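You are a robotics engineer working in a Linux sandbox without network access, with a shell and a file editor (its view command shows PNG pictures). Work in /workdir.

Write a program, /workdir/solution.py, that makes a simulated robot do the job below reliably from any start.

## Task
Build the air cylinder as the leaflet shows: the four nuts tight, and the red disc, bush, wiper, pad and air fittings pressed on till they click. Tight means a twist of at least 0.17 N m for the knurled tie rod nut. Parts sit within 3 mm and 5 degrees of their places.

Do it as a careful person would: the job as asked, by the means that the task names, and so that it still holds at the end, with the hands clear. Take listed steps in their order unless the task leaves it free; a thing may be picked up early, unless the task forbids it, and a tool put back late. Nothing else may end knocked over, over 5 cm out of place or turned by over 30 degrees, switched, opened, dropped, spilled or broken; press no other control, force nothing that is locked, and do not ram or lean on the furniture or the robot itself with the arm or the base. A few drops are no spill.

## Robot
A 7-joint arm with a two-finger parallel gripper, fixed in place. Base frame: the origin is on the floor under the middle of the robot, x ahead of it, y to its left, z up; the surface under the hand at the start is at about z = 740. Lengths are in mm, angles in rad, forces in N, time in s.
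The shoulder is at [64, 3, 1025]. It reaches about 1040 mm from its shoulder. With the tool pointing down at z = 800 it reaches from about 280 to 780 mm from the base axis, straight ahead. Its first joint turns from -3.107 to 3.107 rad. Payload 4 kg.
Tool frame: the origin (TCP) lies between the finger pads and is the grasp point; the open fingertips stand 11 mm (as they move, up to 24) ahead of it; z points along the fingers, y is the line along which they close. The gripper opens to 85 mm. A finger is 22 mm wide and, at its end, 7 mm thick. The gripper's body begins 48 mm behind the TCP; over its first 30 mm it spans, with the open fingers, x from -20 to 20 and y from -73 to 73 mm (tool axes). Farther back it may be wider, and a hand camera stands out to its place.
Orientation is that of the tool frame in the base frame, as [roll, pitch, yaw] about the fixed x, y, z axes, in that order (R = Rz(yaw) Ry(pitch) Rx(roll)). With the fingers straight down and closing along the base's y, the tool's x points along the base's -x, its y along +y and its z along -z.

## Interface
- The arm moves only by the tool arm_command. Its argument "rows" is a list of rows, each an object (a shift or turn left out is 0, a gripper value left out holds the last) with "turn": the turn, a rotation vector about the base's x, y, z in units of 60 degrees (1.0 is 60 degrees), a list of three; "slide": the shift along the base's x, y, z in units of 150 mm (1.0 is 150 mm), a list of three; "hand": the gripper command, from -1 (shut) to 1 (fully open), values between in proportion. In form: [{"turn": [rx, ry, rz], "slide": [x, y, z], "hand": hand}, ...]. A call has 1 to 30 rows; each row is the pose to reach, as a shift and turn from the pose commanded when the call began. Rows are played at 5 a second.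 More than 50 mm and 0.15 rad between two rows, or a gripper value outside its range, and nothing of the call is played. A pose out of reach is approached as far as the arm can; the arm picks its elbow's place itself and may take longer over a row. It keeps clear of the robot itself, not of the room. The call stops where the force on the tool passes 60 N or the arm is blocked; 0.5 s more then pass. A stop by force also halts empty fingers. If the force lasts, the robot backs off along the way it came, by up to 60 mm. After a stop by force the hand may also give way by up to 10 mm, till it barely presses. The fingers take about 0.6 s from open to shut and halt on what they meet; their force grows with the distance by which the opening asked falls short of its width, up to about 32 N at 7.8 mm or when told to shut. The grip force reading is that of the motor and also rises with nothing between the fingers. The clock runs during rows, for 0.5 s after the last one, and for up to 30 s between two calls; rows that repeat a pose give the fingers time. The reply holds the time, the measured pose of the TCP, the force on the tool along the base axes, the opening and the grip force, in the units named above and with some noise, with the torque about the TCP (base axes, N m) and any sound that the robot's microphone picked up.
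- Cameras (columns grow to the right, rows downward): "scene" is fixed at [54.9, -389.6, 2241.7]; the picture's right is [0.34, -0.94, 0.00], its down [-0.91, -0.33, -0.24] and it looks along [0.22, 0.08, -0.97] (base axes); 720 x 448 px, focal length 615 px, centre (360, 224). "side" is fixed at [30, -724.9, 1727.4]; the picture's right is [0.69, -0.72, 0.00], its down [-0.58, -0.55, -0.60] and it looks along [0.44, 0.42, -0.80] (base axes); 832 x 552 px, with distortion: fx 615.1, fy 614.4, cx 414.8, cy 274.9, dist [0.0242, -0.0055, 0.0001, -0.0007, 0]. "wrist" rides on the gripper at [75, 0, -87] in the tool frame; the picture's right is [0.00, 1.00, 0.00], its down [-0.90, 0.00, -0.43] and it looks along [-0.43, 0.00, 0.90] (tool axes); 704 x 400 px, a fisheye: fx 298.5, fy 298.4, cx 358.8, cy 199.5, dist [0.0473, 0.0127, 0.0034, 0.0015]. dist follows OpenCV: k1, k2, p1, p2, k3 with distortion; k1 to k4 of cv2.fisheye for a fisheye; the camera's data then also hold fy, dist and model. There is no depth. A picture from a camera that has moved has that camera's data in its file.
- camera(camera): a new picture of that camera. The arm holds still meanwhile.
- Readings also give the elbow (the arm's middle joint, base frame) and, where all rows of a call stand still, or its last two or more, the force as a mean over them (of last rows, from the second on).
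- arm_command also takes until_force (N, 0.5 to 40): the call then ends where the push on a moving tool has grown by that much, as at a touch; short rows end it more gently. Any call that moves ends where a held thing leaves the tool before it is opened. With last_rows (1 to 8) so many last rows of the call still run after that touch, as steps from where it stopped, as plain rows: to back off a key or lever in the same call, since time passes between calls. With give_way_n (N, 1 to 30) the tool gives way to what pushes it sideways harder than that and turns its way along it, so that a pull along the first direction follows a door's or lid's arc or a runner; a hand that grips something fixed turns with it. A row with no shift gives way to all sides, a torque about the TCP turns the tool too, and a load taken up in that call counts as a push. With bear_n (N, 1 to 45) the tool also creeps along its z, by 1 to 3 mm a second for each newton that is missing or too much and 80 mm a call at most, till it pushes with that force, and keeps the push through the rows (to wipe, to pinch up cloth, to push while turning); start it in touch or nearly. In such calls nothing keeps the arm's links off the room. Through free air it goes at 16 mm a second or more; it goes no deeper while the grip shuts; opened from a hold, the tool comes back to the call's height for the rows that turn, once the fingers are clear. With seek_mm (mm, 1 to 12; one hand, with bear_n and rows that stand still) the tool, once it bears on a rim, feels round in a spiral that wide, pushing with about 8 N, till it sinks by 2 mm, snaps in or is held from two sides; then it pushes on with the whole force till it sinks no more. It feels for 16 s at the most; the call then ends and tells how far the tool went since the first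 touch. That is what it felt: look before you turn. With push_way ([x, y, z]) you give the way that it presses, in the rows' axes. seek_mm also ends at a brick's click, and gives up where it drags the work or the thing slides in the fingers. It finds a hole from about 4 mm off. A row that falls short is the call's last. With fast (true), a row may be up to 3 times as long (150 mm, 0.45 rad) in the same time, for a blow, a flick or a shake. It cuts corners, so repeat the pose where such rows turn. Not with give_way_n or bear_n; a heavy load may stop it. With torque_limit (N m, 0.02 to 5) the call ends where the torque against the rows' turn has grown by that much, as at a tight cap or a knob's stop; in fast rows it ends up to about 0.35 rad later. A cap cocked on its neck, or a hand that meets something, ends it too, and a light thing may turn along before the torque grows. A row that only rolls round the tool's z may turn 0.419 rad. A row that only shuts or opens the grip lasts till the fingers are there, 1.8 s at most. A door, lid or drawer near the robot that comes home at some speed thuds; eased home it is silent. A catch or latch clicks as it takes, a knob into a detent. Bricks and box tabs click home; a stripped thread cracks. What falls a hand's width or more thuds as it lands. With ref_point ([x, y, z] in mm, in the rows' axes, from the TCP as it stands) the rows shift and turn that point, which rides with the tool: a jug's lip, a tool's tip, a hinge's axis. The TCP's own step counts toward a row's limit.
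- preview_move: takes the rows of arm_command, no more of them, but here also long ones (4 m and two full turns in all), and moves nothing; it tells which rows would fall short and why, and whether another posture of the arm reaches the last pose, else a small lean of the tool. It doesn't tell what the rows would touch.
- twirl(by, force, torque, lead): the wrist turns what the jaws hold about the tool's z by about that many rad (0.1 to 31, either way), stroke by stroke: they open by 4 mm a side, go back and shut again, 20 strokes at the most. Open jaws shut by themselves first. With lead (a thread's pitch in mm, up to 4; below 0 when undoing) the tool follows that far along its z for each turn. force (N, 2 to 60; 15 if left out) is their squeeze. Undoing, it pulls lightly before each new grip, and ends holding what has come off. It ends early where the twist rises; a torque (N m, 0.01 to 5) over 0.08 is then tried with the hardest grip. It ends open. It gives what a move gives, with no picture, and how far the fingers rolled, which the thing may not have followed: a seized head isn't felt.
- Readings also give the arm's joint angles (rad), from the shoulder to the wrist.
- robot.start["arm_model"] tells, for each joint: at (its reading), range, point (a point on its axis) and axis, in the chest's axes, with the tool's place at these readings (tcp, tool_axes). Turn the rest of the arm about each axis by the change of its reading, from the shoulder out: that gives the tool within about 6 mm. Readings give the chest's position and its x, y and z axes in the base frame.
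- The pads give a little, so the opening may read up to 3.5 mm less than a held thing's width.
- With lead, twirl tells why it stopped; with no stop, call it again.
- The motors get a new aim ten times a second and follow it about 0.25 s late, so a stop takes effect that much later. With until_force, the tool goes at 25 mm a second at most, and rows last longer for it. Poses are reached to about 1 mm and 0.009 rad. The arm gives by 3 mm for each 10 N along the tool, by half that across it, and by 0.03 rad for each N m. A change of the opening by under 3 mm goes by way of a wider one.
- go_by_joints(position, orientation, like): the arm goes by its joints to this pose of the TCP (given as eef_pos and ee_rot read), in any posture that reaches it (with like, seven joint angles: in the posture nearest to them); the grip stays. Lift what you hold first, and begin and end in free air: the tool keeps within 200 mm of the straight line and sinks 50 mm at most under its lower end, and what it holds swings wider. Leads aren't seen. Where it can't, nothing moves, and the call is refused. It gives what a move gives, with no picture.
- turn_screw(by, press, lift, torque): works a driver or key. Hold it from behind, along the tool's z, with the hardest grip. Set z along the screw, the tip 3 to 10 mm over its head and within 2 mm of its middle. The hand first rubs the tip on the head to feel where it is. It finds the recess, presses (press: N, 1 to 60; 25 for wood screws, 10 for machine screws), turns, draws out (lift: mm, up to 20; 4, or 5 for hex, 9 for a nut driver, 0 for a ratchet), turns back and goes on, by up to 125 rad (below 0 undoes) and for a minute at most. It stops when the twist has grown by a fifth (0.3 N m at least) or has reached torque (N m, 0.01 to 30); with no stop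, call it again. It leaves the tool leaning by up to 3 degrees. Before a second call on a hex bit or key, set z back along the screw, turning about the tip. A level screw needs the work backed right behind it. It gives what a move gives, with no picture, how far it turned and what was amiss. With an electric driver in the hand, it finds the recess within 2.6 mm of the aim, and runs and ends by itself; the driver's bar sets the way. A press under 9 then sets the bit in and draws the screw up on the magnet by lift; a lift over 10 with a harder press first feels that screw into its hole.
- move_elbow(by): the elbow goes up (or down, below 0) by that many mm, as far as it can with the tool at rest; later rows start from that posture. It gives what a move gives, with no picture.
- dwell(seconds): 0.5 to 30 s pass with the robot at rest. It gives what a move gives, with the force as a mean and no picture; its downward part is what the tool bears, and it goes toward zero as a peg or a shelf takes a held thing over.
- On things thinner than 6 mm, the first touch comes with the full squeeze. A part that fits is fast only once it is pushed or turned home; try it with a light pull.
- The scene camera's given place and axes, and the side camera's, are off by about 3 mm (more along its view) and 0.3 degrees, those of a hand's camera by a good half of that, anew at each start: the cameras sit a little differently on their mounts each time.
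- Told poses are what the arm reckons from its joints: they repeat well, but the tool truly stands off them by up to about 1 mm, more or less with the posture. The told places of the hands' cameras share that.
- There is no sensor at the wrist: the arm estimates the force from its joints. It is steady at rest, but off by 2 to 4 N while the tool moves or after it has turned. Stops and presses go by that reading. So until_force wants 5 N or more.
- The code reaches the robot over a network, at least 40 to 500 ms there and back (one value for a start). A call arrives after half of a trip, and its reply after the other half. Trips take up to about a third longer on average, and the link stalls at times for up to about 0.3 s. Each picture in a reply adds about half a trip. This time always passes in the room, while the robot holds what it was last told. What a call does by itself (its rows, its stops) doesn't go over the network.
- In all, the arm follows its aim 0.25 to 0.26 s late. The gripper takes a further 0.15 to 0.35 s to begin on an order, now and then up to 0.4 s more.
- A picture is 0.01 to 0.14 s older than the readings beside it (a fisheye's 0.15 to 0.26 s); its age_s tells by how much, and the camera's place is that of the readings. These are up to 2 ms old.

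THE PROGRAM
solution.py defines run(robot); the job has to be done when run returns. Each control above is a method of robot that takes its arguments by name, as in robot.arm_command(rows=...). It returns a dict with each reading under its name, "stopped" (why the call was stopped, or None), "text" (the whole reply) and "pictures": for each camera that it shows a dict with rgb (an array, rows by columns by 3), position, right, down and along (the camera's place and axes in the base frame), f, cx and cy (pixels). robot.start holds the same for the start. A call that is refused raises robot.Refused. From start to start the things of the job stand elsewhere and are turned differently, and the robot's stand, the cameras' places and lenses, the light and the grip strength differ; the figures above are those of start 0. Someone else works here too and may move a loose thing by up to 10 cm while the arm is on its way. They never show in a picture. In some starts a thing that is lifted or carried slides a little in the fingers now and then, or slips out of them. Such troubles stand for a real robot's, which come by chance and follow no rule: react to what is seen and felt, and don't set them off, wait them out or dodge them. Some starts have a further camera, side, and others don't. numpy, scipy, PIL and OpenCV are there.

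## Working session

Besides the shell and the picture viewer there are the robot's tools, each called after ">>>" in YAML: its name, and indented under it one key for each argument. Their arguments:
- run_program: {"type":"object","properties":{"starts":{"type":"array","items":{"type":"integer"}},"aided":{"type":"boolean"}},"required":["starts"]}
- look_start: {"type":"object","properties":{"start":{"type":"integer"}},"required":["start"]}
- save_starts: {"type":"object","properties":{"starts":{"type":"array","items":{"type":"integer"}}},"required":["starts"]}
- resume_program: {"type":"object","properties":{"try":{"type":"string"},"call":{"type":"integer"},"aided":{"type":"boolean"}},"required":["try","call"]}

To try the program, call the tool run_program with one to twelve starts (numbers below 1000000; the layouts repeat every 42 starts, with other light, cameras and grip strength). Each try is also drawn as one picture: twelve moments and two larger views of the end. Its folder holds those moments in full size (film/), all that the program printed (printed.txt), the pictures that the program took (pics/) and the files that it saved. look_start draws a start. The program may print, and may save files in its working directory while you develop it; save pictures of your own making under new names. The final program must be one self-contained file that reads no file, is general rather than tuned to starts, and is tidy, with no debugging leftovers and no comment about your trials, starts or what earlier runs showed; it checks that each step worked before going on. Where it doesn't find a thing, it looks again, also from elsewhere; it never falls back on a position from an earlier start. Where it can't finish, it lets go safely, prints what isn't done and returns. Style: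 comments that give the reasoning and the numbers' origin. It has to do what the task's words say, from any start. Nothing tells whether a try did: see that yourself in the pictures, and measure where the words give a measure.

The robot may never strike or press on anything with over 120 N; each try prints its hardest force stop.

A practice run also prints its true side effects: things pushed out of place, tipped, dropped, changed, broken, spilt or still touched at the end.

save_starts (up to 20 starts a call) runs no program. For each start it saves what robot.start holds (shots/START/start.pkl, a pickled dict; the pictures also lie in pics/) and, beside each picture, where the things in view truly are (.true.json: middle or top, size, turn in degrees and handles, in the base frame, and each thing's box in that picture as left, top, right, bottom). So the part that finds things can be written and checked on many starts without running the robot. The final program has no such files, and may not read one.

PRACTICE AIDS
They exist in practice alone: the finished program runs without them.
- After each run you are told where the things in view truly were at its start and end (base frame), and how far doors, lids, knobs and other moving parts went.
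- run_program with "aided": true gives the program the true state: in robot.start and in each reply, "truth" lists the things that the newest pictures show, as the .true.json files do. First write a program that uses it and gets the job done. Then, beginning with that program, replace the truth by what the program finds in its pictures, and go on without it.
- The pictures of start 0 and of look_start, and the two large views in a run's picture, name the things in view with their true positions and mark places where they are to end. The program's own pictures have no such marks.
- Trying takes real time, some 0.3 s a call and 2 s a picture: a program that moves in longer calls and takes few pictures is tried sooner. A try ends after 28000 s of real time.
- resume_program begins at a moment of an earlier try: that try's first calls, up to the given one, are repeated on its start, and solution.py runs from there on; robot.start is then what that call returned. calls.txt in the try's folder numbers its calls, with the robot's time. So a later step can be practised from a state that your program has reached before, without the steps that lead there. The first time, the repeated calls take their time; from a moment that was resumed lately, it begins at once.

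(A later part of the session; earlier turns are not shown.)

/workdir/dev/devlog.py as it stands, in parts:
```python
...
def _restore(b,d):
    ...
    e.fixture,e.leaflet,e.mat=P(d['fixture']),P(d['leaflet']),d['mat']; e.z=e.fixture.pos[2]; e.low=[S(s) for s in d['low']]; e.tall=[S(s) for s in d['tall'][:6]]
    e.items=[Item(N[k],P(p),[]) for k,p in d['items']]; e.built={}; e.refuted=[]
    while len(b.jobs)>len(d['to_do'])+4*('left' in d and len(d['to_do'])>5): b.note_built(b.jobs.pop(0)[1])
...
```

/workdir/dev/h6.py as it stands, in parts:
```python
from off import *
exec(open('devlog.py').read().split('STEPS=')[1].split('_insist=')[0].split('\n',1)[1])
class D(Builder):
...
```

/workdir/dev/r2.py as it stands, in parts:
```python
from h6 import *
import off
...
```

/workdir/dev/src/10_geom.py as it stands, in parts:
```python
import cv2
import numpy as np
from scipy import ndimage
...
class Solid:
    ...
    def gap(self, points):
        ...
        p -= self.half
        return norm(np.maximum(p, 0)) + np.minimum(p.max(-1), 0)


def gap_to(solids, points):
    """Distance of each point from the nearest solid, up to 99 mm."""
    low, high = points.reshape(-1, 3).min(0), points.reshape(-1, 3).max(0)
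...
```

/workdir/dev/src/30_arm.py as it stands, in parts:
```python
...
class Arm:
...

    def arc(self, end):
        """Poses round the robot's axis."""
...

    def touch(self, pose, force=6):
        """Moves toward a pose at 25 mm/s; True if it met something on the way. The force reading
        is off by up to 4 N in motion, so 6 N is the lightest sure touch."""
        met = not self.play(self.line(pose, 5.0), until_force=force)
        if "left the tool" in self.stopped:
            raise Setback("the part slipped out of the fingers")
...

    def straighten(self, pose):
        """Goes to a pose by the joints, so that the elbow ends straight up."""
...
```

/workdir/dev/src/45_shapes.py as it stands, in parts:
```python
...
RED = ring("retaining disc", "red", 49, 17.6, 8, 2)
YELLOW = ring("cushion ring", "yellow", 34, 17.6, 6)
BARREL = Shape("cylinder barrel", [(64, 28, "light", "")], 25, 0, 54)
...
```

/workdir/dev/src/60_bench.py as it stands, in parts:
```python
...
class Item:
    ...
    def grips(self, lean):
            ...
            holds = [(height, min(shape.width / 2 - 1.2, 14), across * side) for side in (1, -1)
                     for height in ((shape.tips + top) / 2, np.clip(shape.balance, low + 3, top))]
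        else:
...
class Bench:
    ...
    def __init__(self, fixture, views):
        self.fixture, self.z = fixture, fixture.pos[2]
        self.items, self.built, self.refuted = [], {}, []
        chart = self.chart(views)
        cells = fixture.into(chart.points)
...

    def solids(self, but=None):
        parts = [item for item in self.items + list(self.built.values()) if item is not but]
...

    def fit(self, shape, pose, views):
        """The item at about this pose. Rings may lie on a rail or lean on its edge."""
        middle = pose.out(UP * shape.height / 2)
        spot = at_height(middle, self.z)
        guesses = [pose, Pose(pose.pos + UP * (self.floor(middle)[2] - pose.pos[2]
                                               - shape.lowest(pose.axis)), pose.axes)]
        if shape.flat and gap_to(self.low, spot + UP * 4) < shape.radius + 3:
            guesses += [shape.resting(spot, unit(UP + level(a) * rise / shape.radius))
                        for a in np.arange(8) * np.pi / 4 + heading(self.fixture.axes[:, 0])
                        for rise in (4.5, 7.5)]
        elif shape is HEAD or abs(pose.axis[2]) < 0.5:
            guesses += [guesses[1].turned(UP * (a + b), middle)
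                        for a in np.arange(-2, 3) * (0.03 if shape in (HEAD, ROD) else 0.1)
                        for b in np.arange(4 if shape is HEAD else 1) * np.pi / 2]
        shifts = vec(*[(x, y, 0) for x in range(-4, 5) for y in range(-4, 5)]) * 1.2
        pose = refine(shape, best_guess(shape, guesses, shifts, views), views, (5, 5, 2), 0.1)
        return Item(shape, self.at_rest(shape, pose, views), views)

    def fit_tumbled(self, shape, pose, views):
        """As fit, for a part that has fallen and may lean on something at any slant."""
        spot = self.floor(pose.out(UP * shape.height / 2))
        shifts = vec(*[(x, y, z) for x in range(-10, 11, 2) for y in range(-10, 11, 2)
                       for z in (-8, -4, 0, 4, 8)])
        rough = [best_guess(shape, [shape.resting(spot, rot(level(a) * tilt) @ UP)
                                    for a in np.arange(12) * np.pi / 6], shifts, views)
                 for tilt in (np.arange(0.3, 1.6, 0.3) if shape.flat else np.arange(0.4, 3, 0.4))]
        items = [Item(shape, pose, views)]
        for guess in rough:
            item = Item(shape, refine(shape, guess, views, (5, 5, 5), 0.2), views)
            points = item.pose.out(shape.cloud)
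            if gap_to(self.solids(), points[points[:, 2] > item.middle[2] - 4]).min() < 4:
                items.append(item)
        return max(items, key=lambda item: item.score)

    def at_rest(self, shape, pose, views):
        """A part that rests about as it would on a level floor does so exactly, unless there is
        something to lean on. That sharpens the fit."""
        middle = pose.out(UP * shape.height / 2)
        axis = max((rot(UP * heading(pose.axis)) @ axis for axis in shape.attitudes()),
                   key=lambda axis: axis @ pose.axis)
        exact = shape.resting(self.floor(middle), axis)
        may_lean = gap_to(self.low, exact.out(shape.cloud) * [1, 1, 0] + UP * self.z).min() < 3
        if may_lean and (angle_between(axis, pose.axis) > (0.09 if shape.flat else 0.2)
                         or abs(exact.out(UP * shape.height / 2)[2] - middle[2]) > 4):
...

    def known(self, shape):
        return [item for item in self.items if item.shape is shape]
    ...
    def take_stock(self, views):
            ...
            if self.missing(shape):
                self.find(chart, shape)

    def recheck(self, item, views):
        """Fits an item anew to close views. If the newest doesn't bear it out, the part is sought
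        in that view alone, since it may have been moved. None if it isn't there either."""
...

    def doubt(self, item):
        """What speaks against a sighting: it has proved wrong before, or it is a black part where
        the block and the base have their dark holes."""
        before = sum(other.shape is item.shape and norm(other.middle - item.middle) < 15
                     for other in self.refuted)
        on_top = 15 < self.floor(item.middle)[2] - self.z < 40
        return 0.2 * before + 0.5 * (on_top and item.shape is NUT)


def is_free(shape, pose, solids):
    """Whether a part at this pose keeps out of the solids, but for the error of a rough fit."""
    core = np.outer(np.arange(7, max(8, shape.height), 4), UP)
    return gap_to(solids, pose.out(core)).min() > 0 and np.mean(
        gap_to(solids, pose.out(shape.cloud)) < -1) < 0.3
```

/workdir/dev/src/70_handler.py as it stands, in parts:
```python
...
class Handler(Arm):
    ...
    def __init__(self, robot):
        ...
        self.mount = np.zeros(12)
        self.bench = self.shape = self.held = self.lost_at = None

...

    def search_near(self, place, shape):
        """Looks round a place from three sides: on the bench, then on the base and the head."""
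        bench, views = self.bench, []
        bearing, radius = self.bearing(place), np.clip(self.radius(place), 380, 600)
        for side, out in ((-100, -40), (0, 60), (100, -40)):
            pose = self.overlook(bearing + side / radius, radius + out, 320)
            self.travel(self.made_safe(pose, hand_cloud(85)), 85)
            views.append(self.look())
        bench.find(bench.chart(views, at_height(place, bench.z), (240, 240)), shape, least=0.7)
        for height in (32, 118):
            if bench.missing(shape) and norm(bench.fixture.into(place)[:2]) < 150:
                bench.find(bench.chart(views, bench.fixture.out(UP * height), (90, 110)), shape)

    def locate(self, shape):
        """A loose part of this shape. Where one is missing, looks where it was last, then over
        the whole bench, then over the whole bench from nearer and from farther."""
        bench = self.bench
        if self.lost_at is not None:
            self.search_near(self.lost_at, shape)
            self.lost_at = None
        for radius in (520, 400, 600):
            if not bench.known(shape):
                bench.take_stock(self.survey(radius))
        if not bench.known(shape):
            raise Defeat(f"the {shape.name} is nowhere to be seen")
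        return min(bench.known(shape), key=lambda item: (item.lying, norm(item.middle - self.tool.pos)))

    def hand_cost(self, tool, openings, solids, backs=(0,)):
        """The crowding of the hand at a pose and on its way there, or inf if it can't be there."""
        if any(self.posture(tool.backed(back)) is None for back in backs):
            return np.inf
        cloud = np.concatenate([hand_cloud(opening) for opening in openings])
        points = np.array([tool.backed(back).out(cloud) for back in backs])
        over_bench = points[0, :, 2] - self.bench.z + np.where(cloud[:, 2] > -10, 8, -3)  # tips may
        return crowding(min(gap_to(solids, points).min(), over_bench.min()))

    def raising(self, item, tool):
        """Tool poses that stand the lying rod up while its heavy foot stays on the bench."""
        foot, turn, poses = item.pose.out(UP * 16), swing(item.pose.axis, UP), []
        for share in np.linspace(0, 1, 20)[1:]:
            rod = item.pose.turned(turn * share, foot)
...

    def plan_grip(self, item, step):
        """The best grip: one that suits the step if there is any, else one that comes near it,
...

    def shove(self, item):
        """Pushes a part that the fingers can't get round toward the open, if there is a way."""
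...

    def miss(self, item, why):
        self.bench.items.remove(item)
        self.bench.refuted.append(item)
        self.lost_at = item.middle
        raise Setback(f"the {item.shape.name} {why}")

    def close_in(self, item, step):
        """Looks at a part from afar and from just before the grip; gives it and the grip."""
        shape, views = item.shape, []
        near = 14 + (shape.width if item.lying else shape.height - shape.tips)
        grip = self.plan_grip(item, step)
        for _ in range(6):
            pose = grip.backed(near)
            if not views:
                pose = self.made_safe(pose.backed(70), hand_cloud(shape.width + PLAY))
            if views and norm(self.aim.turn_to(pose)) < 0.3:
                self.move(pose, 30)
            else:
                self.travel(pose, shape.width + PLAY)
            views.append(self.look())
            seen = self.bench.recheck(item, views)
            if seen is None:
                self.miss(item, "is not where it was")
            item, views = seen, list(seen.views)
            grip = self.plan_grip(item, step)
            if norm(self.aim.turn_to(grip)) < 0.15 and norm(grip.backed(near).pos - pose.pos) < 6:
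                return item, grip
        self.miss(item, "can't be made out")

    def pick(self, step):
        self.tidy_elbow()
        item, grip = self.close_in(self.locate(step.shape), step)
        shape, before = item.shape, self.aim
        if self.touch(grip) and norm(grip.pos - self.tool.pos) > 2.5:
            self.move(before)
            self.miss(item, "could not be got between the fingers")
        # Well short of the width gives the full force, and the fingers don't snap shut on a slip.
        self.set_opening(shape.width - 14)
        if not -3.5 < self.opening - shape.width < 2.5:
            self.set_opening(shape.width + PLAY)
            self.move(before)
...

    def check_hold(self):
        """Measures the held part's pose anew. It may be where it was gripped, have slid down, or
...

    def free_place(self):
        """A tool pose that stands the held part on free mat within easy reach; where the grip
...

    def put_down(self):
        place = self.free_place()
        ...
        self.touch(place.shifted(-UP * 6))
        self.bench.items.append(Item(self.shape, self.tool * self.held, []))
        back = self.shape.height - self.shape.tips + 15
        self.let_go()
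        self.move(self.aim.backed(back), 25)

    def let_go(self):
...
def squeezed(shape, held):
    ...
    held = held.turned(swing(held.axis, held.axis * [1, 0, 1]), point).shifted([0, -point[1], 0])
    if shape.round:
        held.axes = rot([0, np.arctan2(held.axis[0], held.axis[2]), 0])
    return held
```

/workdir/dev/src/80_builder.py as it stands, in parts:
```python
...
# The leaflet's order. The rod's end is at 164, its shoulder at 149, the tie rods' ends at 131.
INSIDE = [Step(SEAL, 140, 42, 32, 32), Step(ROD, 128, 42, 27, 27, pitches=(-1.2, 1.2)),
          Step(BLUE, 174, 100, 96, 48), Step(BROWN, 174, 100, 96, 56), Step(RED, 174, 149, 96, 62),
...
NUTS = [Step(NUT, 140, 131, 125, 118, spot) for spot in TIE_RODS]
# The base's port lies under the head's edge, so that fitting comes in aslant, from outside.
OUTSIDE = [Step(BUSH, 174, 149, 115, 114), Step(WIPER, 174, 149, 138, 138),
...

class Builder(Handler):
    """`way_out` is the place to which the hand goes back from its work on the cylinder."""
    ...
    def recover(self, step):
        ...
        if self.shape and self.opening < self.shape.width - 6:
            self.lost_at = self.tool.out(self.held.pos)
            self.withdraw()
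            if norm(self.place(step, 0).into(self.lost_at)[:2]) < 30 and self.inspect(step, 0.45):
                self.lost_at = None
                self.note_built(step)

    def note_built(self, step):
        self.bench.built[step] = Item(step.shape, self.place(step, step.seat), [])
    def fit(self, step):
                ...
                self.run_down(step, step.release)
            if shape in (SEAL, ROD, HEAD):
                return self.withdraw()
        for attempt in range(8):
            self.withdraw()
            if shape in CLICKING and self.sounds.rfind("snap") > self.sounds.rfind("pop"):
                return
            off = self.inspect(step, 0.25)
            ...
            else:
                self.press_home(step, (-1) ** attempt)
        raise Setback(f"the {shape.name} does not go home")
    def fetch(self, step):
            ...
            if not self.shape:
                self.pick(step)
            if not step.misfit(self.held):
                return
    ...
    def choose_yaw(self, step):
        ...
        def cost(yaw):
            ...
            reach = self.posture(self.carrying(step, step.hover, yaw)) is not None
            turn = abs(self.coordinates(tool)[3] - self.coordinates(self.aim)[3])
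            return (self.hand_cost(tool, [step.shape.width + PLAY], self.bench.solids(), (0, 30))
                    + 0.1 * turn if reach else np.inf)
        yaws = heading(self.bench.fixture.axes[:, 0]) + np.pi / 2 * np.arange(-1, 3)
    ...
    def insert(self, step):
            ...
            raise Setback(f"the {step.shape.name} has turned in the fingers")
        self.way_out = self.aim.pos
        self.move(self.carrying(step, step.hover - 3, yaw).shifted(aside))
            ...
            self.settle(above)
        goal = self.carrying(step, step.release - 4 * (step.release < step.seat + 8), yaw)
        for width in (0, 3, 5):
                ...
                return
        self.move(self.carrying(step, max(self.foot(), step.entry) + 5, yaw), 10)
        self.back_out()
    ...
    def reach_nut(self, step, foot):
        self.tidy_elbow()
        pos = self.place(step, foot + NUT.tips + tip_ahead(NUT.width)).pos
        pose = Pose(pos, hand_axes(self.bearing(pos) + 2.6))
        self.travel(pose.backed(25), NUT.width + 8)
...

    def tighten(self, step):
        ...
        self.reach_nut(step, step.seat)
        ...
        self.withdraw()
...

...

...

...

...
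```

View /tmp/a.png

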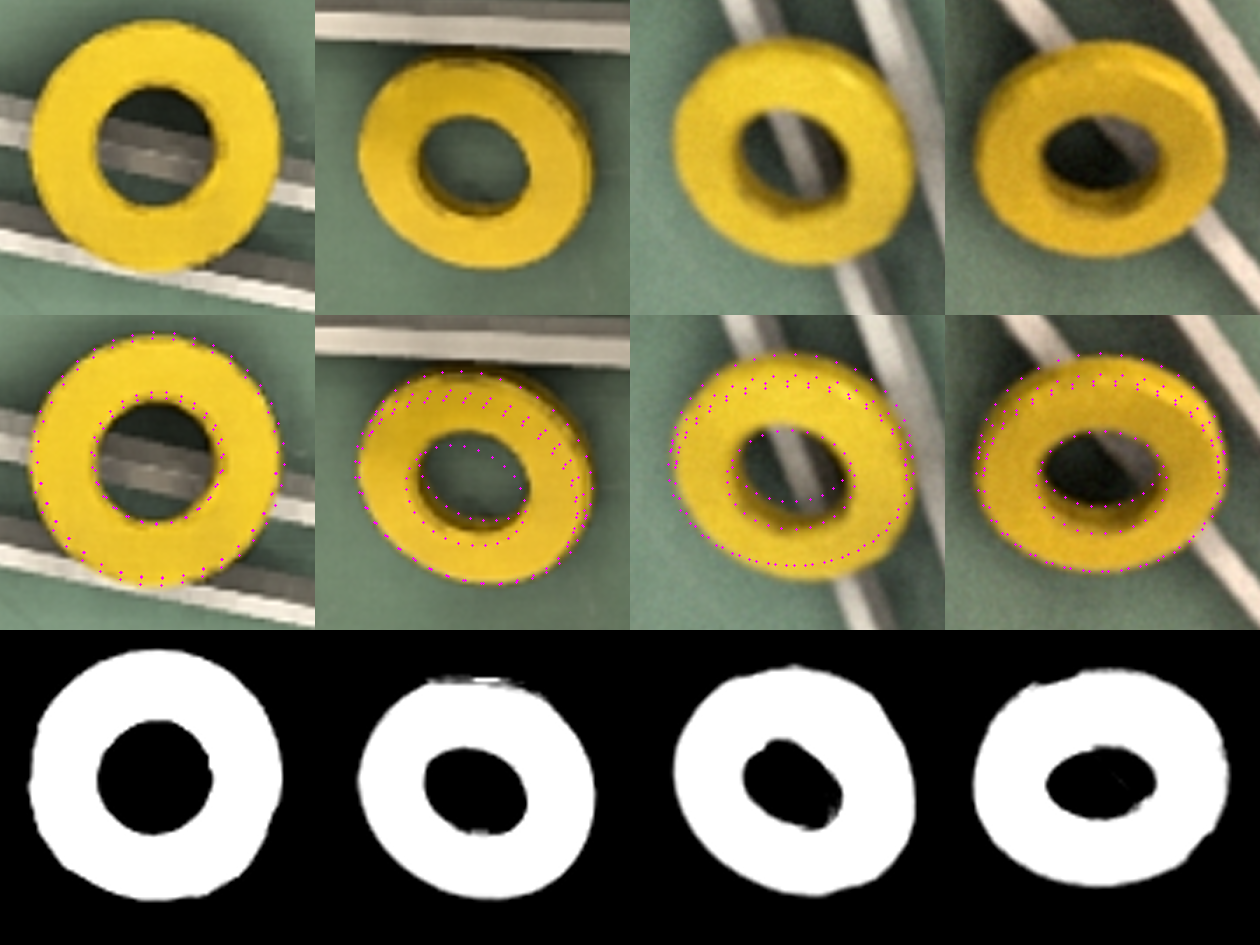

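```bash
cd /workdir/dev; cp -r src src_old2; python - <<'E'
from ed import *
between(B,'    def fit(self, shape','    def fit_tumbled','''    def fit(self, shape, pose, views):
        """The item at about this pose."""
        middle = pose.out(UP * shape.height / 2)
        guesses = [pose, Pose(at_height(pose.pos, self.floor(middle)[2] - shape.lowest(pose.axis)),
                              pose.axes)]
        if shape is HEAD or abs(pose.axis[2]) < 0.5:
            guesses += [guesses[1].turned(UP * (a + b), middle)
                        for a in np.arange(-2, 3) * (0.03 if shape in (HEAD, ROD) else 0.1)
                        for b in np.arange(4 if shape is HEAD else 1) * np.pi / 2]
        shifts = vec(*[(x, y, 0) for x in range(-4, 5) for y in range(-4, 5)]) * 1.2
        pose = refine(shape, best_guess(shape, guesses, shifts, views), views, (5, 5, 2), 0.1)
        if not shape.flat:
            return Item(shape, self.at_rest(shape, pose, views), views)
        # A ring's tilt shows badly in pictures, so the ways in which it can rest are favoured.
        fits = [(0.15, Item(shape, pose, views))]
        for kind in range(3):
            rest = self.ring_rests(shape, pose)[kind][0]
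            rest = refine(shape, best_guess(shape, [rest], shifts, views), views, (5, 5, .05), 5e-4)
            rest, error = self.ring_rests(shape, rest)[kind]
            if error < 4:
                fits.append((0.04 * max(0, error + 1), Item(shape, rest, views)))
        return max(fits, key=lambda fit: fit[1].score - fit[0])[1]

    def ring_rests(self, shape, pose):
        """A ring at this spot lying on the mat, lying on the nearest support, and leaning on its
        edge; each with the mm by which the spot is wrong for that."""
        middle = pose.out(UP * shape.height / 2)
        spot = at_height(middle, self.z)
        solid = min(self.low, key=lambda solid: solid.gap(spot + UP * 4))
        p = solid.pose.into(spot)[:2]
        beyond = abs(p) - solid.half[:2]
        gap = norm(np.maximum(beyond, 0)) + min(0, beyond.max())
        away = solid.pose.axes[:, :2] @ unit(np.sign(p) * np.maximum(beyond - min(0, gap - 1), 0))
        tilts = np.linspace(0.05, 1.2, 116)
        run = shape.radius * np.cos(tilts) + gap - shape.height / 2 * np.sin(tilts)
        tilt = tilts[np.argmin(abs(run * np.tan(tilts) - 2 * solid.half[2]))]
        return [(shape.resting(spot), shape.radius - 1 - gap),
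                (shape.resting(self.floor(middle - away * max(0, gap + 2))), gap),
                (shape.resting(spot, UP * np.cos(tilt) + away * np.sin(tilt)),
                 max(-gap, gap + 2 - shape.radius))]

''')
sub(B,"> (0.09 if shape.flat else 0.2)","> 0.2")
sub(S,'"yellow", 34, 17.6, 6)','"yellow", 34, 16.8, 6, 0.5)')
E
python r1.py 030 024
```

```text
_start0 barrel s T z7 t11 |  0.2 -0.5 t 1.0 |  0.5 -0.1 t 0.8 |  0.4  1.7 t 2.3
_start1 barrel s T z10 t 0 |  1.4 -0.0 t 0.0 |  1.4  0.0 t 0.0 |  1.3  0.0 t 0.0
_start1 retainin T z12 t 0 |  1.0  0.0 t 0.0 |  0.7  0.0 t 0.0 |  0.6  0.0 t 0.0
_start1 rod wipe T z12 t 0 |  0.1  0.0 t 0.0 |  0.4  0.0 t 0.0 |  0.5  0.0 t 0.0
start10 barrel s T z7 t11 |  1.5  0.3 t 0.5 |  0.3 -0.3 t-0.4 |  0.4  0.8 t-0.7
start10 retainin T z12 t 0 |  1.6  0.0 t 0.0 |  0.8  0.0 t 0.0 |  0.6  0.0 t 0.0
start10 cushion  T z10 t28 |  0.8  2.2 t-8.7 |  0.5  0.8 t 0.6 |  0.2  0.9 t 1.2
start14 barrel s T z8 t12 |  0.2  0.2 t 0.5 |  0.9  0.0 t 0.0 |  0.6  0.0 t 0.0
start14 retainin T z12 t 0 |  0.4  0.0 t 0.0 |  0.7  0.0 t 0.0 |  1.0  0.0 t 0.0
start14 cushion  T z3 t 0 |  0.4  0.0 t 0.0 |  0.6  0.0 t 0.0 |  0.6  0.0 t 0.0
start23 piston s T z11 t17 |  0.2  0.8 t 0.6 |  0.6 -0.6 t-1.5 |  0.8  0.9 t 0.1
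start23 retainin T z12 t 0 |  0.9  0.0 t 0.0 |  0.5  0.0 t 0.0 |  0.5  0.0 t 0.0
start23 cushion  T z11 t 0 |  1.5  0.0 t 0.0 |  0.5  0.0 t 0.0 |  0.3  0.0 t 0.0
_start3 piston s T z11 t18 |  0.9  0.6 t 0.2 |  1.2  0.1 t-0.8 |  1.1  0.1 t-0.8
_start3 retainin T z12 t 0 |  0.5  0.0 t 0.0 |  0.4  0.0 t 0.0 |  0.5  0.0 t 0.0
_start3 cushion  T z10 t26 |  0.8 -0.2 t 0.3 |  1.1 -0.2 t-1.4 |  1.1 -0.2 t-1.4
start31 barrel s T z10 t 0 |  0.6 -0.0 t 0.0 |  0.5  0.0 t 0.0 |  0.3  0.0 t 0.0
start31 retainin T z12 t 0 |  0.6  0.0 t 0.0 |  1.2  0.0 t 0.0 |  1.2  0.0 t 0.0
_start4 piston s T z10 t16 |  0.7  0.5 t-1.6 |  0.6 -0.1 t-1.7 |  0.2 -0.1 t-1.7
_start4 retainin T z12 t 0 |  0.9  0.0 t 0.0 |  0.4  0.0 t 0.0 |  0.4  0.0 t 0.0
start11 barrel s T z7 t10 |  1.3 -0.1 t-0.1 |  1.1 -0.5 t 0.1 |  1.0 -0.4 t-0.0
start11 piston s T z10 t16 |  1.0  0.4 t-0.1 |  0.9 -0.1 t-1.7 |  1.1 -0.1 t-1.7
start11 retainin T z12 t 0 |  0.7 -0.0 t 0.0 |  1.0  0.0 t 0.0 |  1.4  0.0 t 0.0
start14 barrel s T z8 t12 |  0.5  0.4 t 0.2 |  0.9  0.0 t 0.0 |  0.8  0.0 t 0.0
start22 barrel s T z6 t 9 |  0.7 -1.0 t-0.8 |  0.6 -0.3 t-0.5 |  0.6  0.0 t-0.6
start22 sensor r T z11 t 0 |  1.1 -0.0 t 0.0 |  0.3  0.0 t 0.0 |  0.2  0.0 t 0.0
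start22 retainin T z12 t 0 |  0.3 -0.0 t 0.0 |  0.4  0.0 t 0.0 |  0.5  0.0 t 0.0
start23 piston s T z11 t17 |  0.5  0.6 t 0.0 |  0.4 -0.4 t-1.0 |  0.4 -0.4 t-1.0
start23 retainin T z12 t 0 |  0.9 -0.0 t 0.0 |  0.2  0.0 t 0.0 |  0.5  0.0 t 0.0
start23 cushion  T z11 t 0 |  1.1  0.0 t 0.0 |  0.8  0.0 t 0.0 |  1.0  0.0 t 0.0
```

```bash
cd /workdir/dev; python - <<'E'
from ed import *
sub(B,"(shape.resting(self.floor(middle - away * max(0, gap + 2))), gap),","(shape.resting(at_height(spot, self.floor(middle - away * max(0, gap + 2))[2])), gap),")
sub(G,'''        return norm(np.maximum(p, 0)) + np.minimum(p.max(-1), 0)
''','''        return norm(np.maximum(p, 0)) + np.minimum(p.max(-1), 0)

    def grown(self, sideways, downward):
        return Solid(self.pose, self.half[:-1] + sideways, -self.half[-1] - downward, self.half[-1])
''')
between(B,'    def solids(self, but','    def fit(self','''    def solids(self):
        parts = self.items + list(self.built.values())
        return self.low + self.tall + [solid for item in parts for solid in item.solids]

    def obstacles(self, but=None):
        """What the hand keeps off. Loose parts tip over, so they get a margin. All under the
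        cylinder's overhangs counts as solid, so that the way straight up is always free."""
        return (self.low + self.tall
                + [s.grown(3, 0) for item in self.items if item is not but for s in item.solids]
                + [s.grown(0, 200) for item in self.built.values() for s in item.solids])

    def screen(self, views, z):
        """Rules out the pixels in which the cylinder hides things at this height."""
        for item in self.built.values():
            points = item.pose.out(item.shape.cloud)
            for view in views if points[:, 2].max() > z + 5 else []:
                view.hide(points[points[:, 2] > z])

''')
sub(B,"self.items, self.built, self.refuted = [], {}, []","self.items, self.built, self.refuted = [], {}, []\n        self.first_items, self.first_views = [], []")
sub(B,'''                self.find(chart, shape)
''','''                self.find(chart, shape)
        if not self.first_views:
            self.first_items, self.first_views = list(self.items), views
''')
between(B,'    def doubt(self','def is_free','''    def doubt(self, item):
        """What speaks against a sighting: it has proved wrong before, or it is a black part where
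        the block and the base have their dark holes, or the place looked so without the part."""
        def count_near(items, reach):
            return sum(i.shape is item.shape and norm(i.middle - item.middle) < reach for i in items)
        on_top = 15 < self.floor(item.middle)[2] - self.z < 40
        doubt = 0.2 * count_near(self.refuted, 15) + 0.5 * (on_top and item.shape is NUT)
        elsewhere = count_near(self.first_items, np.inf) - count_near(self.first_items, 40)
        if elsewhere == item.shape.count:
            views = best_views(self.first_views, item.shape, item.pose)
            doubt += likeness(item.shape, item.pose, views)[0]
        return doubt


''')
sub(B,'''                     for height in ((shape.tips + top) / 2, np.clip(shape.balance, low + 3, top))]''',
'''                     for height in {(shape.tips + top) / 2,
                                    *np.clip(shape.balance + vec(0, 8, 16), low + 3, top - 3)}]''')

# ---- arm
sub(A,'''    def touch(self, pose, force=6):
        """Moves toward a pose at 25 mm/s; True if it met something on the way. The force reading
        is off by up to 4 N in motion, so 6 N is the lightest sure touch."""
        met = not self.play(self.line(pose, 5.0), until_force=force)
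''','''    def touch(self, pose, force=6, step=5.0):
        """Moves slowly toward a pose; True if it met something on the way. The force reading is
        off by up to 4 N in motion, so 6 N is the lightest sure touch."""
        met = not self.play(self.line(pose, step), until_force=force)
''')
sub(A,'''    def straighten(self''','''    def rub(self, centre, radius):
        """Slides a part that bears on a rim once round a circle. Aimed 3 mm too deep, the arm
        pushes with 5 N, and where the part finds its hole it sinks by that much and no more."""
        middle = at_height(centre, self.tool.pos[2] - 3)
        self.play([Pose(middle + radius * level(angle), self.aim.axes)
                   for angle in 3 * radius + np.linspace(0, 7, 10)], until_force=11)
        self.play([self.tool])

    def straighten(self''')

# ---- handler
s=open(H).read().replace('bench.solids(','bench.obstacles('); open(H,'w').write(s)
sub(H,"self.bench = self.shape = self.held = self.lost_at = None","self.bench = self.shape = self.held = self.picked_at = self.lost_at = None\n        self.bad_grips = []")
between(H,'    def search_near(self','    def raising(self','''    def search_near(self, place, shape):
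        """Looks round a place from three sides: on the head, on the base, and on the bench."""
        bench, views = self.bench, []
        bearing, radius = self.bearing(place), np.clip(self.radius(place), 380, 600)
        for side, out in ((-100, -50), (0, 70), (100, -50)):
            pose = self.overlook(bearing + side / radius, radius + out, 320)
            self.travel(self.made_safe(pose, hand_cloud(85)), 85)
            views.append(self.look())
        levels = [(bench.fixture.out(UP * height), (90, 110)) for height in (118, 32)
                  if norm(bench.fixture.into(place)[:2]) < 150]
        for centre, half in levels + [(at_height(place, bench.z), (240, 240))]:
            bench.screen(views, centre[2])
            if bench.missing(shape):
                bench.find(bench.chart(views, centre, half), shape, least=0.7)

    def search_bench(self, radius, _):
        views = self.survey(radius)
        self.bench.screen(views, self.bench.z)
        self.bench.take_stock(views)

    def locate(self, shape):
        """A loose part of this shape. Where one is lost, looks where it was last, then over the
        whole bench, then round the fixture, then over the bench from nearer and from farther."""
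        bench, near, wide = self.bench, self.search_near, self.search_bench
        if self.lost_at is not None or not bench.known(shape):
            for search, where in ((near, self.lost_at), (wide, 520), (near, bench.fixture.pos),
                                  (wide, 400), (wide, 600)):
                if where is not None and bench.missing(shape):
                    search(where, shape)
        self.lost_at = None
        if not bench.known(shape):
            raise Defeat(f"the {shape.name} is nowhere to be seen")
        return min(bench.known(shape), key=lambda item: (item.lying, norm(item.middle - self.tool.pos)))

    def hand_cost(self, tool, openings, solids, backs=(0,)):
        """The crowding of the hand at a pose and on its way there, or inf if it can't be there.
        The fingertips may come right down to the bench, the rest of the hand should not."""
        cloud = np.concatenate([hand_cloud(opening) for opening in openings])
        points = np.array([tool.backed(back).out(cloud) for back in backs])
        heights = points[0, :, 2] - self.bench.z
        if heights.min() < -1 or any(self.posture(tool.backed(back)) is None for back in backs):
            return np.inf
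        return crowding(min(gap_to(solids, points).min(), heights[cloud[:, 2] < -10].min() - 3))

''')
between(H,'    def plan_grip(self','    def shove(self','''    def plan_grip(self, item, misfit_of):
        """The best grip, if any: one that suits the fitting, else one that comes near it, with
        room for the hand, little lean, little turning, and unlike those that have failed."""
        shape, choices = item.shape, []
        for lean in np.radians([0, *range(9, 64, 6)]):
            for tool in [*item.grips(lean), *item.grips(-lean)] if lean else item.grips(0.0):
                misfit = misfit_of(tool.inverse() * item.pose, 0.06)
                cost = (12 + 6 * misfit) * (misfit > 0) + lean + 0.3 * norm(self.aim.turn_to(tool))
                cost += 3 * sum(norm(bad.pos - tool.pos) < 8 and abs(bad.axes[:, 1] @ tool.axes[:, 1])
                                > 0.93 for bad in self.bad_grips)
                if shape is ROD and item.lying and misfit:  # only carried: it must balance
                    cost += 0.3 * abs(item.pose.into(tool.out(UP * 17))[2] - ROD.balance) + 7 * lean
                choices.append((cost, misfit, tool))
        best, solids = (np.inf, None), self.bench.obstacles(item)
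        openings = shape.width, shape.width + PLAY
        for cost, misfit, tool in sorted(choices, key=lambda choice: choice[0]):
            if cost >= best[0]:
                break
            # Where there is room under a thin ring, the fingertips reach past it.
            for deeper in (2, 0) if shape.flat else (0,):
                grip = tool.backed(-deeper)
                total = cost + 0.8 * (not deeper) + self.hand_cost(grip, openings, solids, (0, 25, 60))
                if shape is ROD and item.lying and not misfit and total < best[0]:
                    total += max(self.hand_cost(pose, openings[:1], solids)
                                 for pose in self.raising(item, grip)[::2])
                if total < best[0]:
                    best = total, grip
        return best[1]

    def make_room(self, item):
        """Takes the nearest neighbour of a part away, or else pushes the part itself."""
        def any_grip(*_):
            return 1.0
        cloud = item.pose.out(item.shape.cloud)
        gaps = {other: gap_to(other.solids, cloud).min() for other in self.bench.items}
        for other in sorted(gaps, key=gaps.get):
            if other is not item and gaps[other] < 35 and self.plan_grip(other, any_grip):
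                self.pick(other, any_grip)
                return self.put_down()
        self.shove(item)
        self.miss(item, "can't be reached")

''')
between(H,'    def miss(self','    def check_hold','''    def miss(self, item, why):
        self.bench.items.remove(item)
        self.lost_at = item.middle
        raise Setback(f"the {item.shape.name} {why}")

    def close_in(self, item, misfit_of):
        """Looks at a part from afar and from just before the grip; gives it and the grip."""
        shape, views, pose = item.shape, [], None
        for _ in range(7):
            grip = self.plan_grip(item, misfit_of)
            if grip is None:
                self.make_room(item)
                raise Setback(f"the {shape.name} is hemmed in")
            near = grip.backed(14 + (shape.width if item.lying else shape.height - shape.tips))
            slack = max(1, len(views) - 2)  # some parts' fits keep wavering a little
            if views and (norm(pose.turn_to(near)) < 0.15 * slack
                          and norm(near.pos - pose.pos) < 6 * slack):
                return item, grip
            pose = near if views else self.made_safe(near.backed(70), hand_cloud(shape.width + PLAY))
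            if views and norm(self.aim.turn_to(pose)) < 0.3:
                self.move(pose, 30)
            else:
                self.travel(pose, shape.width + PLAY)
            views.append(self.look())
            self.bench.screen(views[-1:], item.middle[2])
            seen = self.bench.recheck(item, views)
            if seen is None:
                self.bench.refuted.append(item)
                self.miss(item, "is not where it was")
            item, views = seen, list(seen.views)
        self.miss(item, "can't be made out")

    def pick(self, item, misfit_of):
        item, grip = self.close_in(item, misfit_of)
        shape, before = item.shape, self.aim
        trouble = self.touch(grip) and norm(grip.pos - self.tool.pos) > 2.5
        if not trouble:
            # Well short of the width gives the full force, and the fingers don't snap shut on a
            # slip. On a lying part the pads may cover its widest band.
            self.set_opening(shape.width - 14)
            trouble = not shape.width - 3.5 < self.opening < 2 * shape.radius + 2.5
        if trouble:
            self.bad_grips.append(grip)
            self.set_opening(shape.width + PLAY)
            self.move(before)
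            self.miss(item, "could not be got between the fingers")
        self.bench.items.remove(item)
        self.shape, self.held = shape, squeezed(shape, self.tool.inverse() * item.pose)
        self.picked_at = item.middle
        log('HELD', shape.name, self.held.pos, 'pitch %.3f' % pitch_of(self.held))  # DEV
        if shape is ROD and item.lying and not misfit_of(self.held):
            self.follow(self.raising(item, self.aim))
        else:
            self.move(self.aim.backed(30), 15)

''')
between(H,'    def free_place(self','    def put_down','''    def ways_down(self):
        """(cost, lean of the hand) for putting the held part down, the best first. Let go at half
        the slant that would topple it, it comes to stand; else it is laid on its side."""
        shape, pitch = self.shape, pitch_of(self.held)
        toppling = np.arctan2(shape.bands[0][1], shape.balance)
        lying = np.arccos(shape.attitudes()[:2][-1][2])
        leans = np.clip([pitch, pitch - np.sign(pitch) * lying, *np.linspace(-1, 1, 13)], -1, 1)
        slants = abs(pitch - leans)
        return sorted(zip(np.where(slants < toppling / 2, 10 * slants / toppling,
                                   12 + 10 * abs(slants - lying)), leans))

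    def free_place(self):
        """A tool pose that has the held part on free mat, within easy reach and away from the
        bench's edge. A part that is laid down lies crosswise, as suits a leaning grip."""
        bench, shape, solids = self.bench, self.shape, self.bench.obstacles()
        spots = bench.fixture.out([(x, y, 0) for x in range(-240, 400, 20) for y in range(-600, 600, 20)])
        room = np.minimum(gap_to(solids, spots + 4 * UP), gap_to(bench.tall, spots + 90 * UP) - 20)
        cost = (np.maximum(0, shape.radius + 60 - room) + 0.03 * norm(spots - self.tool.pos)
                + np.maximum(0, abs(self.radius(spots) - 470) - 120 * np.cos(pitch_of(self.held)) ** 2)
                + 30 * ~bench.open_mat(spots, 130) + 1e3 * ~bench.open_mat(spots, 50 + shape.radius))
        best = np.inf, None
        for way_cost, lean in self.ways_down():
            for k in np.argsort(cost)[:60:4] if way_cost < best[0] else []:
                for yaw in np.arange(12) * np.pi / 6:
                    axes = hand_axes(yaw, [0, lean, 0])
                    part = shape.resting(spots[k], axes @ self.held.axis)
                    tool = Pose(part.pos - axes @ self.held.pos, axes)
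                    tips = tool.out([(x, 0, tip_ahead(shape.width)) for x in (-11, 11)])
                    tool = tool.shifted(UP * max(0, bench.z - tips[:, 2].min()))
                    total = (way_cost + 0.05 * cost[k] + 0.3 * norm(self.aim.turn_to(tool))
                             + 3 * abs(part.axis @ level(self.bearing(spots[k]))))
                    if total < best[0]:
                        total += self.hand_cost(tool, [shape.width + PLAY], solids, (0, 60))
                        total += crowding(gap_to(solids, (tool * self.held).out(shape.cloud)).min() - 15)
                    if total < best[0]:
                        best = total, tool
        if best[1] is None:
            raise Defeat(f"there is no room to put the {shape.name} down")
        return best[1]

''')
sub(H,'''        self.bench.items.append(Item(self.shape, self.tool * self.held, []))
        back = self.shape.height - self.shape.tips + 15
        self.let_go()
        self.move(self.aim.backed(back), 25)
''','''        shape = self.shape
        self.bench.items.append(Item(shape, self.bench.nearest_rest(shape, self.tool * self.held), []))
        self.let_go()
        self.move(self.aim.backed(shape.height - shape.tips + 15), 25)
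''')
sub(H,'''    if shape.round:
        held.axes''','''    if (shape.flat or shape is BARREL) and held.axis[2] > 0:  # these fit either way up
        held = held.turned(vec(0, np.pi, 0), held.out(UP * shape.height / 2))
    if shape.round:
        held.axes''')
between(B,'    def at_rest(self','    def known(self','''    def nearest_rest(self, shape, pose):
        """The pose into which a part settles from this one on a level floor."""
        axis = max((rot(UP * heading(pose.axis)) @ axis for axis in shape.attitudes()),
                   key=lambda axis: axis @ pose.axis)
        rest = shape.resting(self.floor(pose.out(UP * shape.height / 2)), axis)
        rest.axes = (rot(swing(pose.axis, axis)) @ pose.axes if abs(axis[2]) > 0.5 else
                     rot(UP * heading(axis)) @ rot([0, np.arccos(axis[2]), 0]))
        return rest

    def at_rest(self, shape, pose, views):
        """A part that rests about as it would on a level floor does so exactly, unless there is
        something to lean on. That sharpens the fit."""
        rest, middle = self.nearest_rest(shape, pose), UP * shape.height / 2
        may_lean = gap_to(self.low, rest.out(shape.cloud) * [1, 1, 0] + UP * self.z).min() < 3
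        if may_lean and (angle_between(rest.axis, pose.axis) > 0.2
                         or abs(rest.out(middle) - pose.out(middle))[2] > 4):
            return pose
        return refine(shape, rest, views, (5, 5, 0.05), (0.1 if abs(rest.axis[2]) < 0.5 else 5e-4, 5e-4))

''')

# ---- builder
between(U,"# The base's port lies","class Builder",'''# These are let go 4 mm short and then pressed home: the jolt of a click in a stiff grip can spring
# the part below. The base's port is beside the head, so that fitting comes in aslant from outside.
OUTSIDE = [Step(BUSH, 174, 149, 118, 114), Step(WIPER, 174, 149, 142, 138),
           Step(PAD, 174, 164, 155, 151), Step(FITTING, 130, 118, 112, 109, (0, -PORT), (-0.65, 0.65)),
           Step(FITTING, 70, 32, 26, 23, (0, PORT), (0.28, 0.7), 25)]
CLICKING = (RED, BUSH, WIPER, PAD, FITTING)
SET_DOWN = (SEAL, ROD, HEAD, NUT)  # these are lowered until they are felt to rest


''')
sub(U,"Step(SEAL, 140, 42, 32, 32)","Step(SEAL, 140, 42, 33, 32)")
between(U,"            self.lost_at = self.tool.out(self.held.pos)","    def note_built",'''            here = self.tool.out(self.held.pos)
            back = self.picked_at - here  # a slip is told up to a second late
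            self.lost_at = here + unit(back) * min(norm(back) / 2, 140) * (self.way_out is None)
            self.withdraw()
            if norm(self.place(step, 0).into(here)[:2]) < 30 and self.inspect(step, 0.45):
                self.lost_at = None
                self.note_built(step)

''')
sub(U,'''            if shape in (SEAL, ROD, HEAD):
                return self.withdraw()
''','''            self.withdraw()
            if shape in (SEAL, ROD, HEAD):
                return
            if shape in CLICKING:
                self.press_home(step, 0)
''')
sub(U,"self.press_home(step, (-1) ** attempt)","self.press_home(step, attempt + 1)")
sub(U,'''                self.pick(step)
''','''                self.tidy_elbow()
                self.pick(self.locate(step.shape), step.misfit)
''')
sub(U,"self.bench.solids(), (0, 30))","self.bench.solids(), (0, 30))")
between(U,"        goal = self.carrying(step, step.release - 4","        self.move(self.carrying(step, max(self.foot()",'''        goal = self.carrying(step, step.release - 5 * (step.shape in SET_DOWN), yaw)
        self.touch(goal, step=3)
        radius, deepest = 0, np.inf
        while radius < 5:
            log('  foot %.1f' % self.foot(), self.place(step, 0).into(self.tool.out(self.held.pos))[:2])  # DEV
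            if self.opening < step.shape.width - 6:
                raise Setback(f"the {step.shape.name} slipped out of the fingers")
            if "snap" in self.sounds or self.foot() < step.release + 2.5:
                return
            radius = 1.2 if self.foot() < deepest - 2 else radius + 0.7
            deepest = min(deepest, self.foot())
            self.rub(goal.pos, radius)
            self.touch(Pose(at_height(self.aim.pos, goal.pos[2]), goal.axes), step=3)
''')
between(U,"    def tighten(self","    def retighten(self",'''    def tighten(self, step):
        """Turns a nut until the wrist feels 0.19 N m. A weak grip slips at little more, and may
        do so before that is felt; three goes are more than the thread has left."""
        for _ in range(3):
            self.reach_nut(step, step.seat)
            self.twirl(by=7, force=60, torque=0.19, lead=1.25)
            tight = "rose to the torque" in self.stopped
            self.withdraw()
            if tight:
                return
        print("A nut is down and was turned with the hardest grip, but its twist was not felt.")

''')
between(U,"    def fingertips(self","    def seen_on_cylinder",'''    def fingertips(self, step):
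        """The poses, and the opening, with which the fingertips rest on a part that is home. They
        stand astride the rod. Deep down they lean out over a tie rod, so that the palm passes
        the rod's end; at the base's port they lean away from the head."""
        shape, poses = step.shape, []
        opening = max(21, 2 * shape.bore - 2) if shape.bore else 0
        ways, lean, out = np.arange(4) * np.pi / 2, 0, 0
        if shape in (RED, YELLOW):
            ways, lean, out, opening = ways + np.pi / 4, 0.5, 11, 22
        elif step.swerve:
            ways, lean, out = [np.pi / 2], 0.4, 3
        for way in ways:
            for side in (1, -1) if lean else (1,):
                axes = hand_axes(way + np.pi * (side < 0), [0, side * lean, 0])
                top = vec(*step.spot, step.seat + shape.height) + out * level(way)
                corner = axes @ [11 * side * bool(lean), 0, tip_ahead(opening)]
                poses.append(self.bench.fixture * Pose(top - corner, axes))
        poses = [p for p in poses if all(self.posture(p.backed(b)) is not None for b in (0, 90))]
        return sorted(poses, key=self.turning), opening

    def press_home(self, step, attempt):
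        """Presses on a part from above, harder and harder if a click is to come."""
        poses, opening = self.fingertips(step)
        pose = poses[attempt % len(poses)]
        self.travel(pose.backed(45), opening)
        self.settle(pose.backed(45))
        self.way_out, before = self.aim.pos, self.sounds
        self.touch(pose.shifted(UP * 4))
        for force in (8, 14, 24) if step.shape in CLICKING else (8,):
            self.touch(pose.shifted(-UP * 0.7 * force), force, 2)  # the arm gives 0.6 mm per N
            log('  pressed', force, (self.tool.pos - pose.pos))  # DEV
            if self.sounds != before or self.clicked():
                break
        self.play([pose.shifted(UP * 4)])

    def clicked(self):
        return self.sounds.rfind("snap") > self.sounds.rfind("pop")

''')
sub(U,'''self.sounds.rfind("snap") > self.sounds.rfind("pop"):
                return''','''self.clicked():
                return''')
sub(U,"self.way_out, before = self.aim.pos, self.sounds","self.way_out = self.aim.pos")
sub(U,"if self.sounds != before or self.clicked():","if self.clicked():")
sub(U,'''            turn = abs(self.coordinates(tool)[3] - self.coordinates(self.aim)[3])
''','')
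sub(U,"+ 0.1 * turn if reach","+ 0.1 * self.turning(tool) if reach")
sub(A,'''    def arc(self, end):''','''    def turning(self, pose):
        """How far the wrist must roll to get to a pose."""
        return abs(self.coordinates(pose)[3] - self.coordinates(self.aim)[3])

    def arc(self, end):''')
between(U,"    def stand_back(self","def is_home",'''    def stand_back(self):
        """Puts down whatever is still held, if need be on the spot, and takes the hand clear."""
        try:
            if self.shape:
                self.back_out()
                self.put_down()
        except (Setback, Defeat):
            self.way_out = self.aim.pos
            self.touch(Pose(at_height(self.aim.pos, self.bench.z), self.aim.axes))
        self.withdraw()
        bearing = self.bearing(self.tool.pos)
        self.travel(Pose(self.polar(bearing, 400, BENCH + 340), hand_axes(bearing)), 85)


''')
sub(U,'''    for action, step in builder.jobs:
        print(f"Not done: {action.__name__} the {step.shape.name}.")
''','''        left = Counter(f"{action.__name__} {step.shape.name}" for action, step in builder.jobs)
        print("Not done: " + ", ".join(f"{job} ({count})" for job, count in left.items()) + ".")
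''')
sub(G,"import cv2\n","from collections import Counter\n\nimport cv2\n")
sub('devlog.py',"e.refuted=[]","e.refuted=[]; e.first_items=[]; e.first_views=[]")
E
cat > f1.py <<'E'
from h6 import *
class R:
    start=pickle.load(open('/workdir/shots/22/start.pkl','rb'))
def dense(opening):
    pts=[(x,*yz) for half,o in finger_prisms(opening) for x in np.linspace(-half,half,9) for a,b in zip(o,np.roll(o,1,0)) for yz in np.linspace(a,b,int(norm(b-a)/2.5)+1,endpoint=False)]
    h=hand_cloud(opening); return np.r_[vec(*pts),h[h[:,2]<-71]]
def mk(run,k):
    b=Builder(R); _restore(b,rd(run)+'/state%02d.pkl'%k); return b
if __name__=='__main__':
  for run in ('030_start1','030_start10','030_start23','030_start31'):
    for k,s in ((4,INSIDE[4]),(5,INSIDE[5]),(6,INSIDE[6]),(20,OUTSIDE[0]),(21,OUTSIDE[1]),(21,OUTSIDE[3]),(21,OUTSIDE[4])):
        b=mk(run,k); P,o=b.fingertips(s); c=dense(o); S=b.bench.solids()
        print(run,s.shape.name,[round(float(min(gap_to(S,q.out(c)).min() for q in [p.backed(x) for x in range(0,46,5)]+[p.backed(45).shifted(UP*z) for z in range(0,80,5)])),1) for p in P])
E
sed -i 's/^from h6 import \*/from h6 import *\nfrom h6 import _restore/' f1.py; python f1.py
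```

```text
030_start1 retaining disc [3.0, 3.0, 3.0, 3.0, 3.0, 3.0]
030_start1 cushion ring [3.0, 3.0, 3.0, 3.0, 3.0, 3.0]
030_start1 cylinder barrel [9.2, 9.2, 9.2]
030_start1 rod bush [2.5, 2.5, 2.5]
030_start1 rod wiper ring [2.5, 2.5, 2.5]
030_start1 air fitting [16.3, 16.5, 16.3, 16.5]
030_start1 air fitting [12.7, 12.7]
030_start10 retaining disc [3.0, 3.0, 3.0, 3.0, 3.0, 3.0, 3.0, 3.0]
030_start10 cushion ring [3.0, 3.0, 3.0, 3.0, 3.0, 3.0, 3.0, 3.0]
030_start10 cylinder barrel [9.2, 9.2, 9.2, 9.2]
030_start10 rod bush [2.5, 2.5, 2.5, 2.5]
030_start10 rod wiper ring [2.5, 2.5, 2.5, 2.5]
030_start10 air fitting [16.3, 16.5, 16.3, 16.5]
030_start10 air fitting [12.7, 12.7]
030_start23 retaining disc [3.0, 3.0, 3.0, 3.0, 3.0, 3.0, 3.0, 3.0]
030_start23 cushion ring [3.0, 3.0, 3.0, 3.0, 3.0, 3.0, 3.0, 3.0]
030_start23 cylinder barrel [9.2, 9.2, 9.2, 9.2]
030_start23 rod bush [2.5, 2.5, 2.5, 2.5]
030_start23 rod wiper ring [2.5, 2.5, 2.5, 2.5]
030_start23 air fitting [16.3, 16.5, 16.3, 16.5]
030_start23 air fitting [12.7, 12.7]
030_start31 retaining disc [3.0, 3.0, 3.0, 3.0]
030_start31 cushion ring [3.0, 3.0, 3.0, 3.0]
030_start31 cylinder barrel [9.2, 9.2, 9.2]
030_start31 rod bush [2.5, 2.5, 2.5]
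030_start31 rod wiper ring [2.5, 2.5, 2.5]
030_start31 air fitting [16.5, 16.3, 16.5]
030_start31 air fitting [12.7, 12.7]
```

```bash
cd /workdir/dev; python - <<'E'
from ed import *
sub(U,'''        pose = poses[attempt % len(poses)]
''','''        if not poses:
            raise Defeat(f"the {step.shape.name} is out of reach for pressing")
        pose = poses[attempt % len(poses)]
''')
E
cat > x6.py <<'E'
_ch=Handler.check_hold; OFFS=[(1.5,1,0),(-1.5,1,0),(0,-2,0),(1,0,0),(0,1.5,0)]*3
def _c(s): _ch(s); s.held=s.held.shifted(vec(*OFFS.pop(0)))
Handler.check_hold=_c
Builder.get_bearings=lambda B:_restore(B,'/workdir/runs/030_start23/state20.pkl')
E
./mk x6.py
```

```text
(no output)
```

>>> resume_program:
  try: "runs/030_start23"
  call: 424
  aided: true

```text
start 23: the program ran to its end; ended at 1484 s after 189 calls; force stops 0; side effects: none; picture: runs/034_start23/film.png
truly, at the start (base frame, mm): barrel seal middle [630.0, 41.0, 742.0], turned -103.0 degrees; piston rod middle [402.0, -276.0, 808.0], turned 46.0 degrees; piston seal middle [587.0, 155.0, 751.0], turned -87.0 degrees; sensor ring middle [663.0, 186.0, 743.0], turned -79.0 degrees; cushion ring middle [467.0, 167.0, 751.0], turned -59.0 degrees; cylinder barrel middle [384.0, -1.0, 772.0], turned -32.0 degrees; cylinder head middle [546.0, -447.0, 758.0], turned 88.0 degrees; retaining disc middle [474.0, 82.0, 752.0], turned -86.0 degrees; knurled tie rod nut middle [531.0, -228.0, 751.0], turned 156.0 degrees; knurled tie rod nut middle [318.0, -188.0, 751.0], turned 149.0 degrees; knurled tie rod nut middle [630.0, -202.0, 751.0], turned 75.0 degrees; knurled tie rod nut middle [599.0, -300.0, 751.0], turned 30.0 degrees; rod bush middle [378.0, -410.0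, 752.0], turned 165.0 degrees; rod wiper ring middle [414.0, 251.0, 744.0], turned -101.0 degrees; pressure pad middle [356.0, 112.0, 752.0], turned -161.0 degrees; air fitting middle [628.0, -65.0, 747.0], turned 171.0 degrees
truly, at the end (base frame, mm): barrel seal middle [510.0, -100.0, 774.0], turned -133.0 degrees; cylinder barrel middle [510.0, -99.0, 808.0], turned -34.0 degrees; cylinder head middle [510.0, -115.0, 852.0], turned -91.0 degrees; knurled tie rod nut middle [540.0, -70.0, 869.0], turned 117.0 degrees; knurled tie rod nut middle [540.0, -130.0, 869.0], turned 142.0 degrees; knurled tie rod nut middle [480.0, -130.0, 869.0], turned 80.0 degrees; knurled tie rod nut middle [480.0, -70.0, 869.0], turned 25.0 degrees; rod bush middle [510.0, -100.0, 866.0], turned 178.0 degrees; rod wiper ring middle [510.0, -100.0, 882.0], turned -96.0 degrees; pressure pad middle [510.0, -100.0, 903.0], turned -161.0 degrees; air fitting middle [510.0, -42.0, 778.0], turned -89.0 degrees; air fitting middle [509.0, -158.0, 863.0], turned -124.0 degrees; air cylinder leaflet middle [804.0, -96.0, 873.0], turned -84.0 degrees
```

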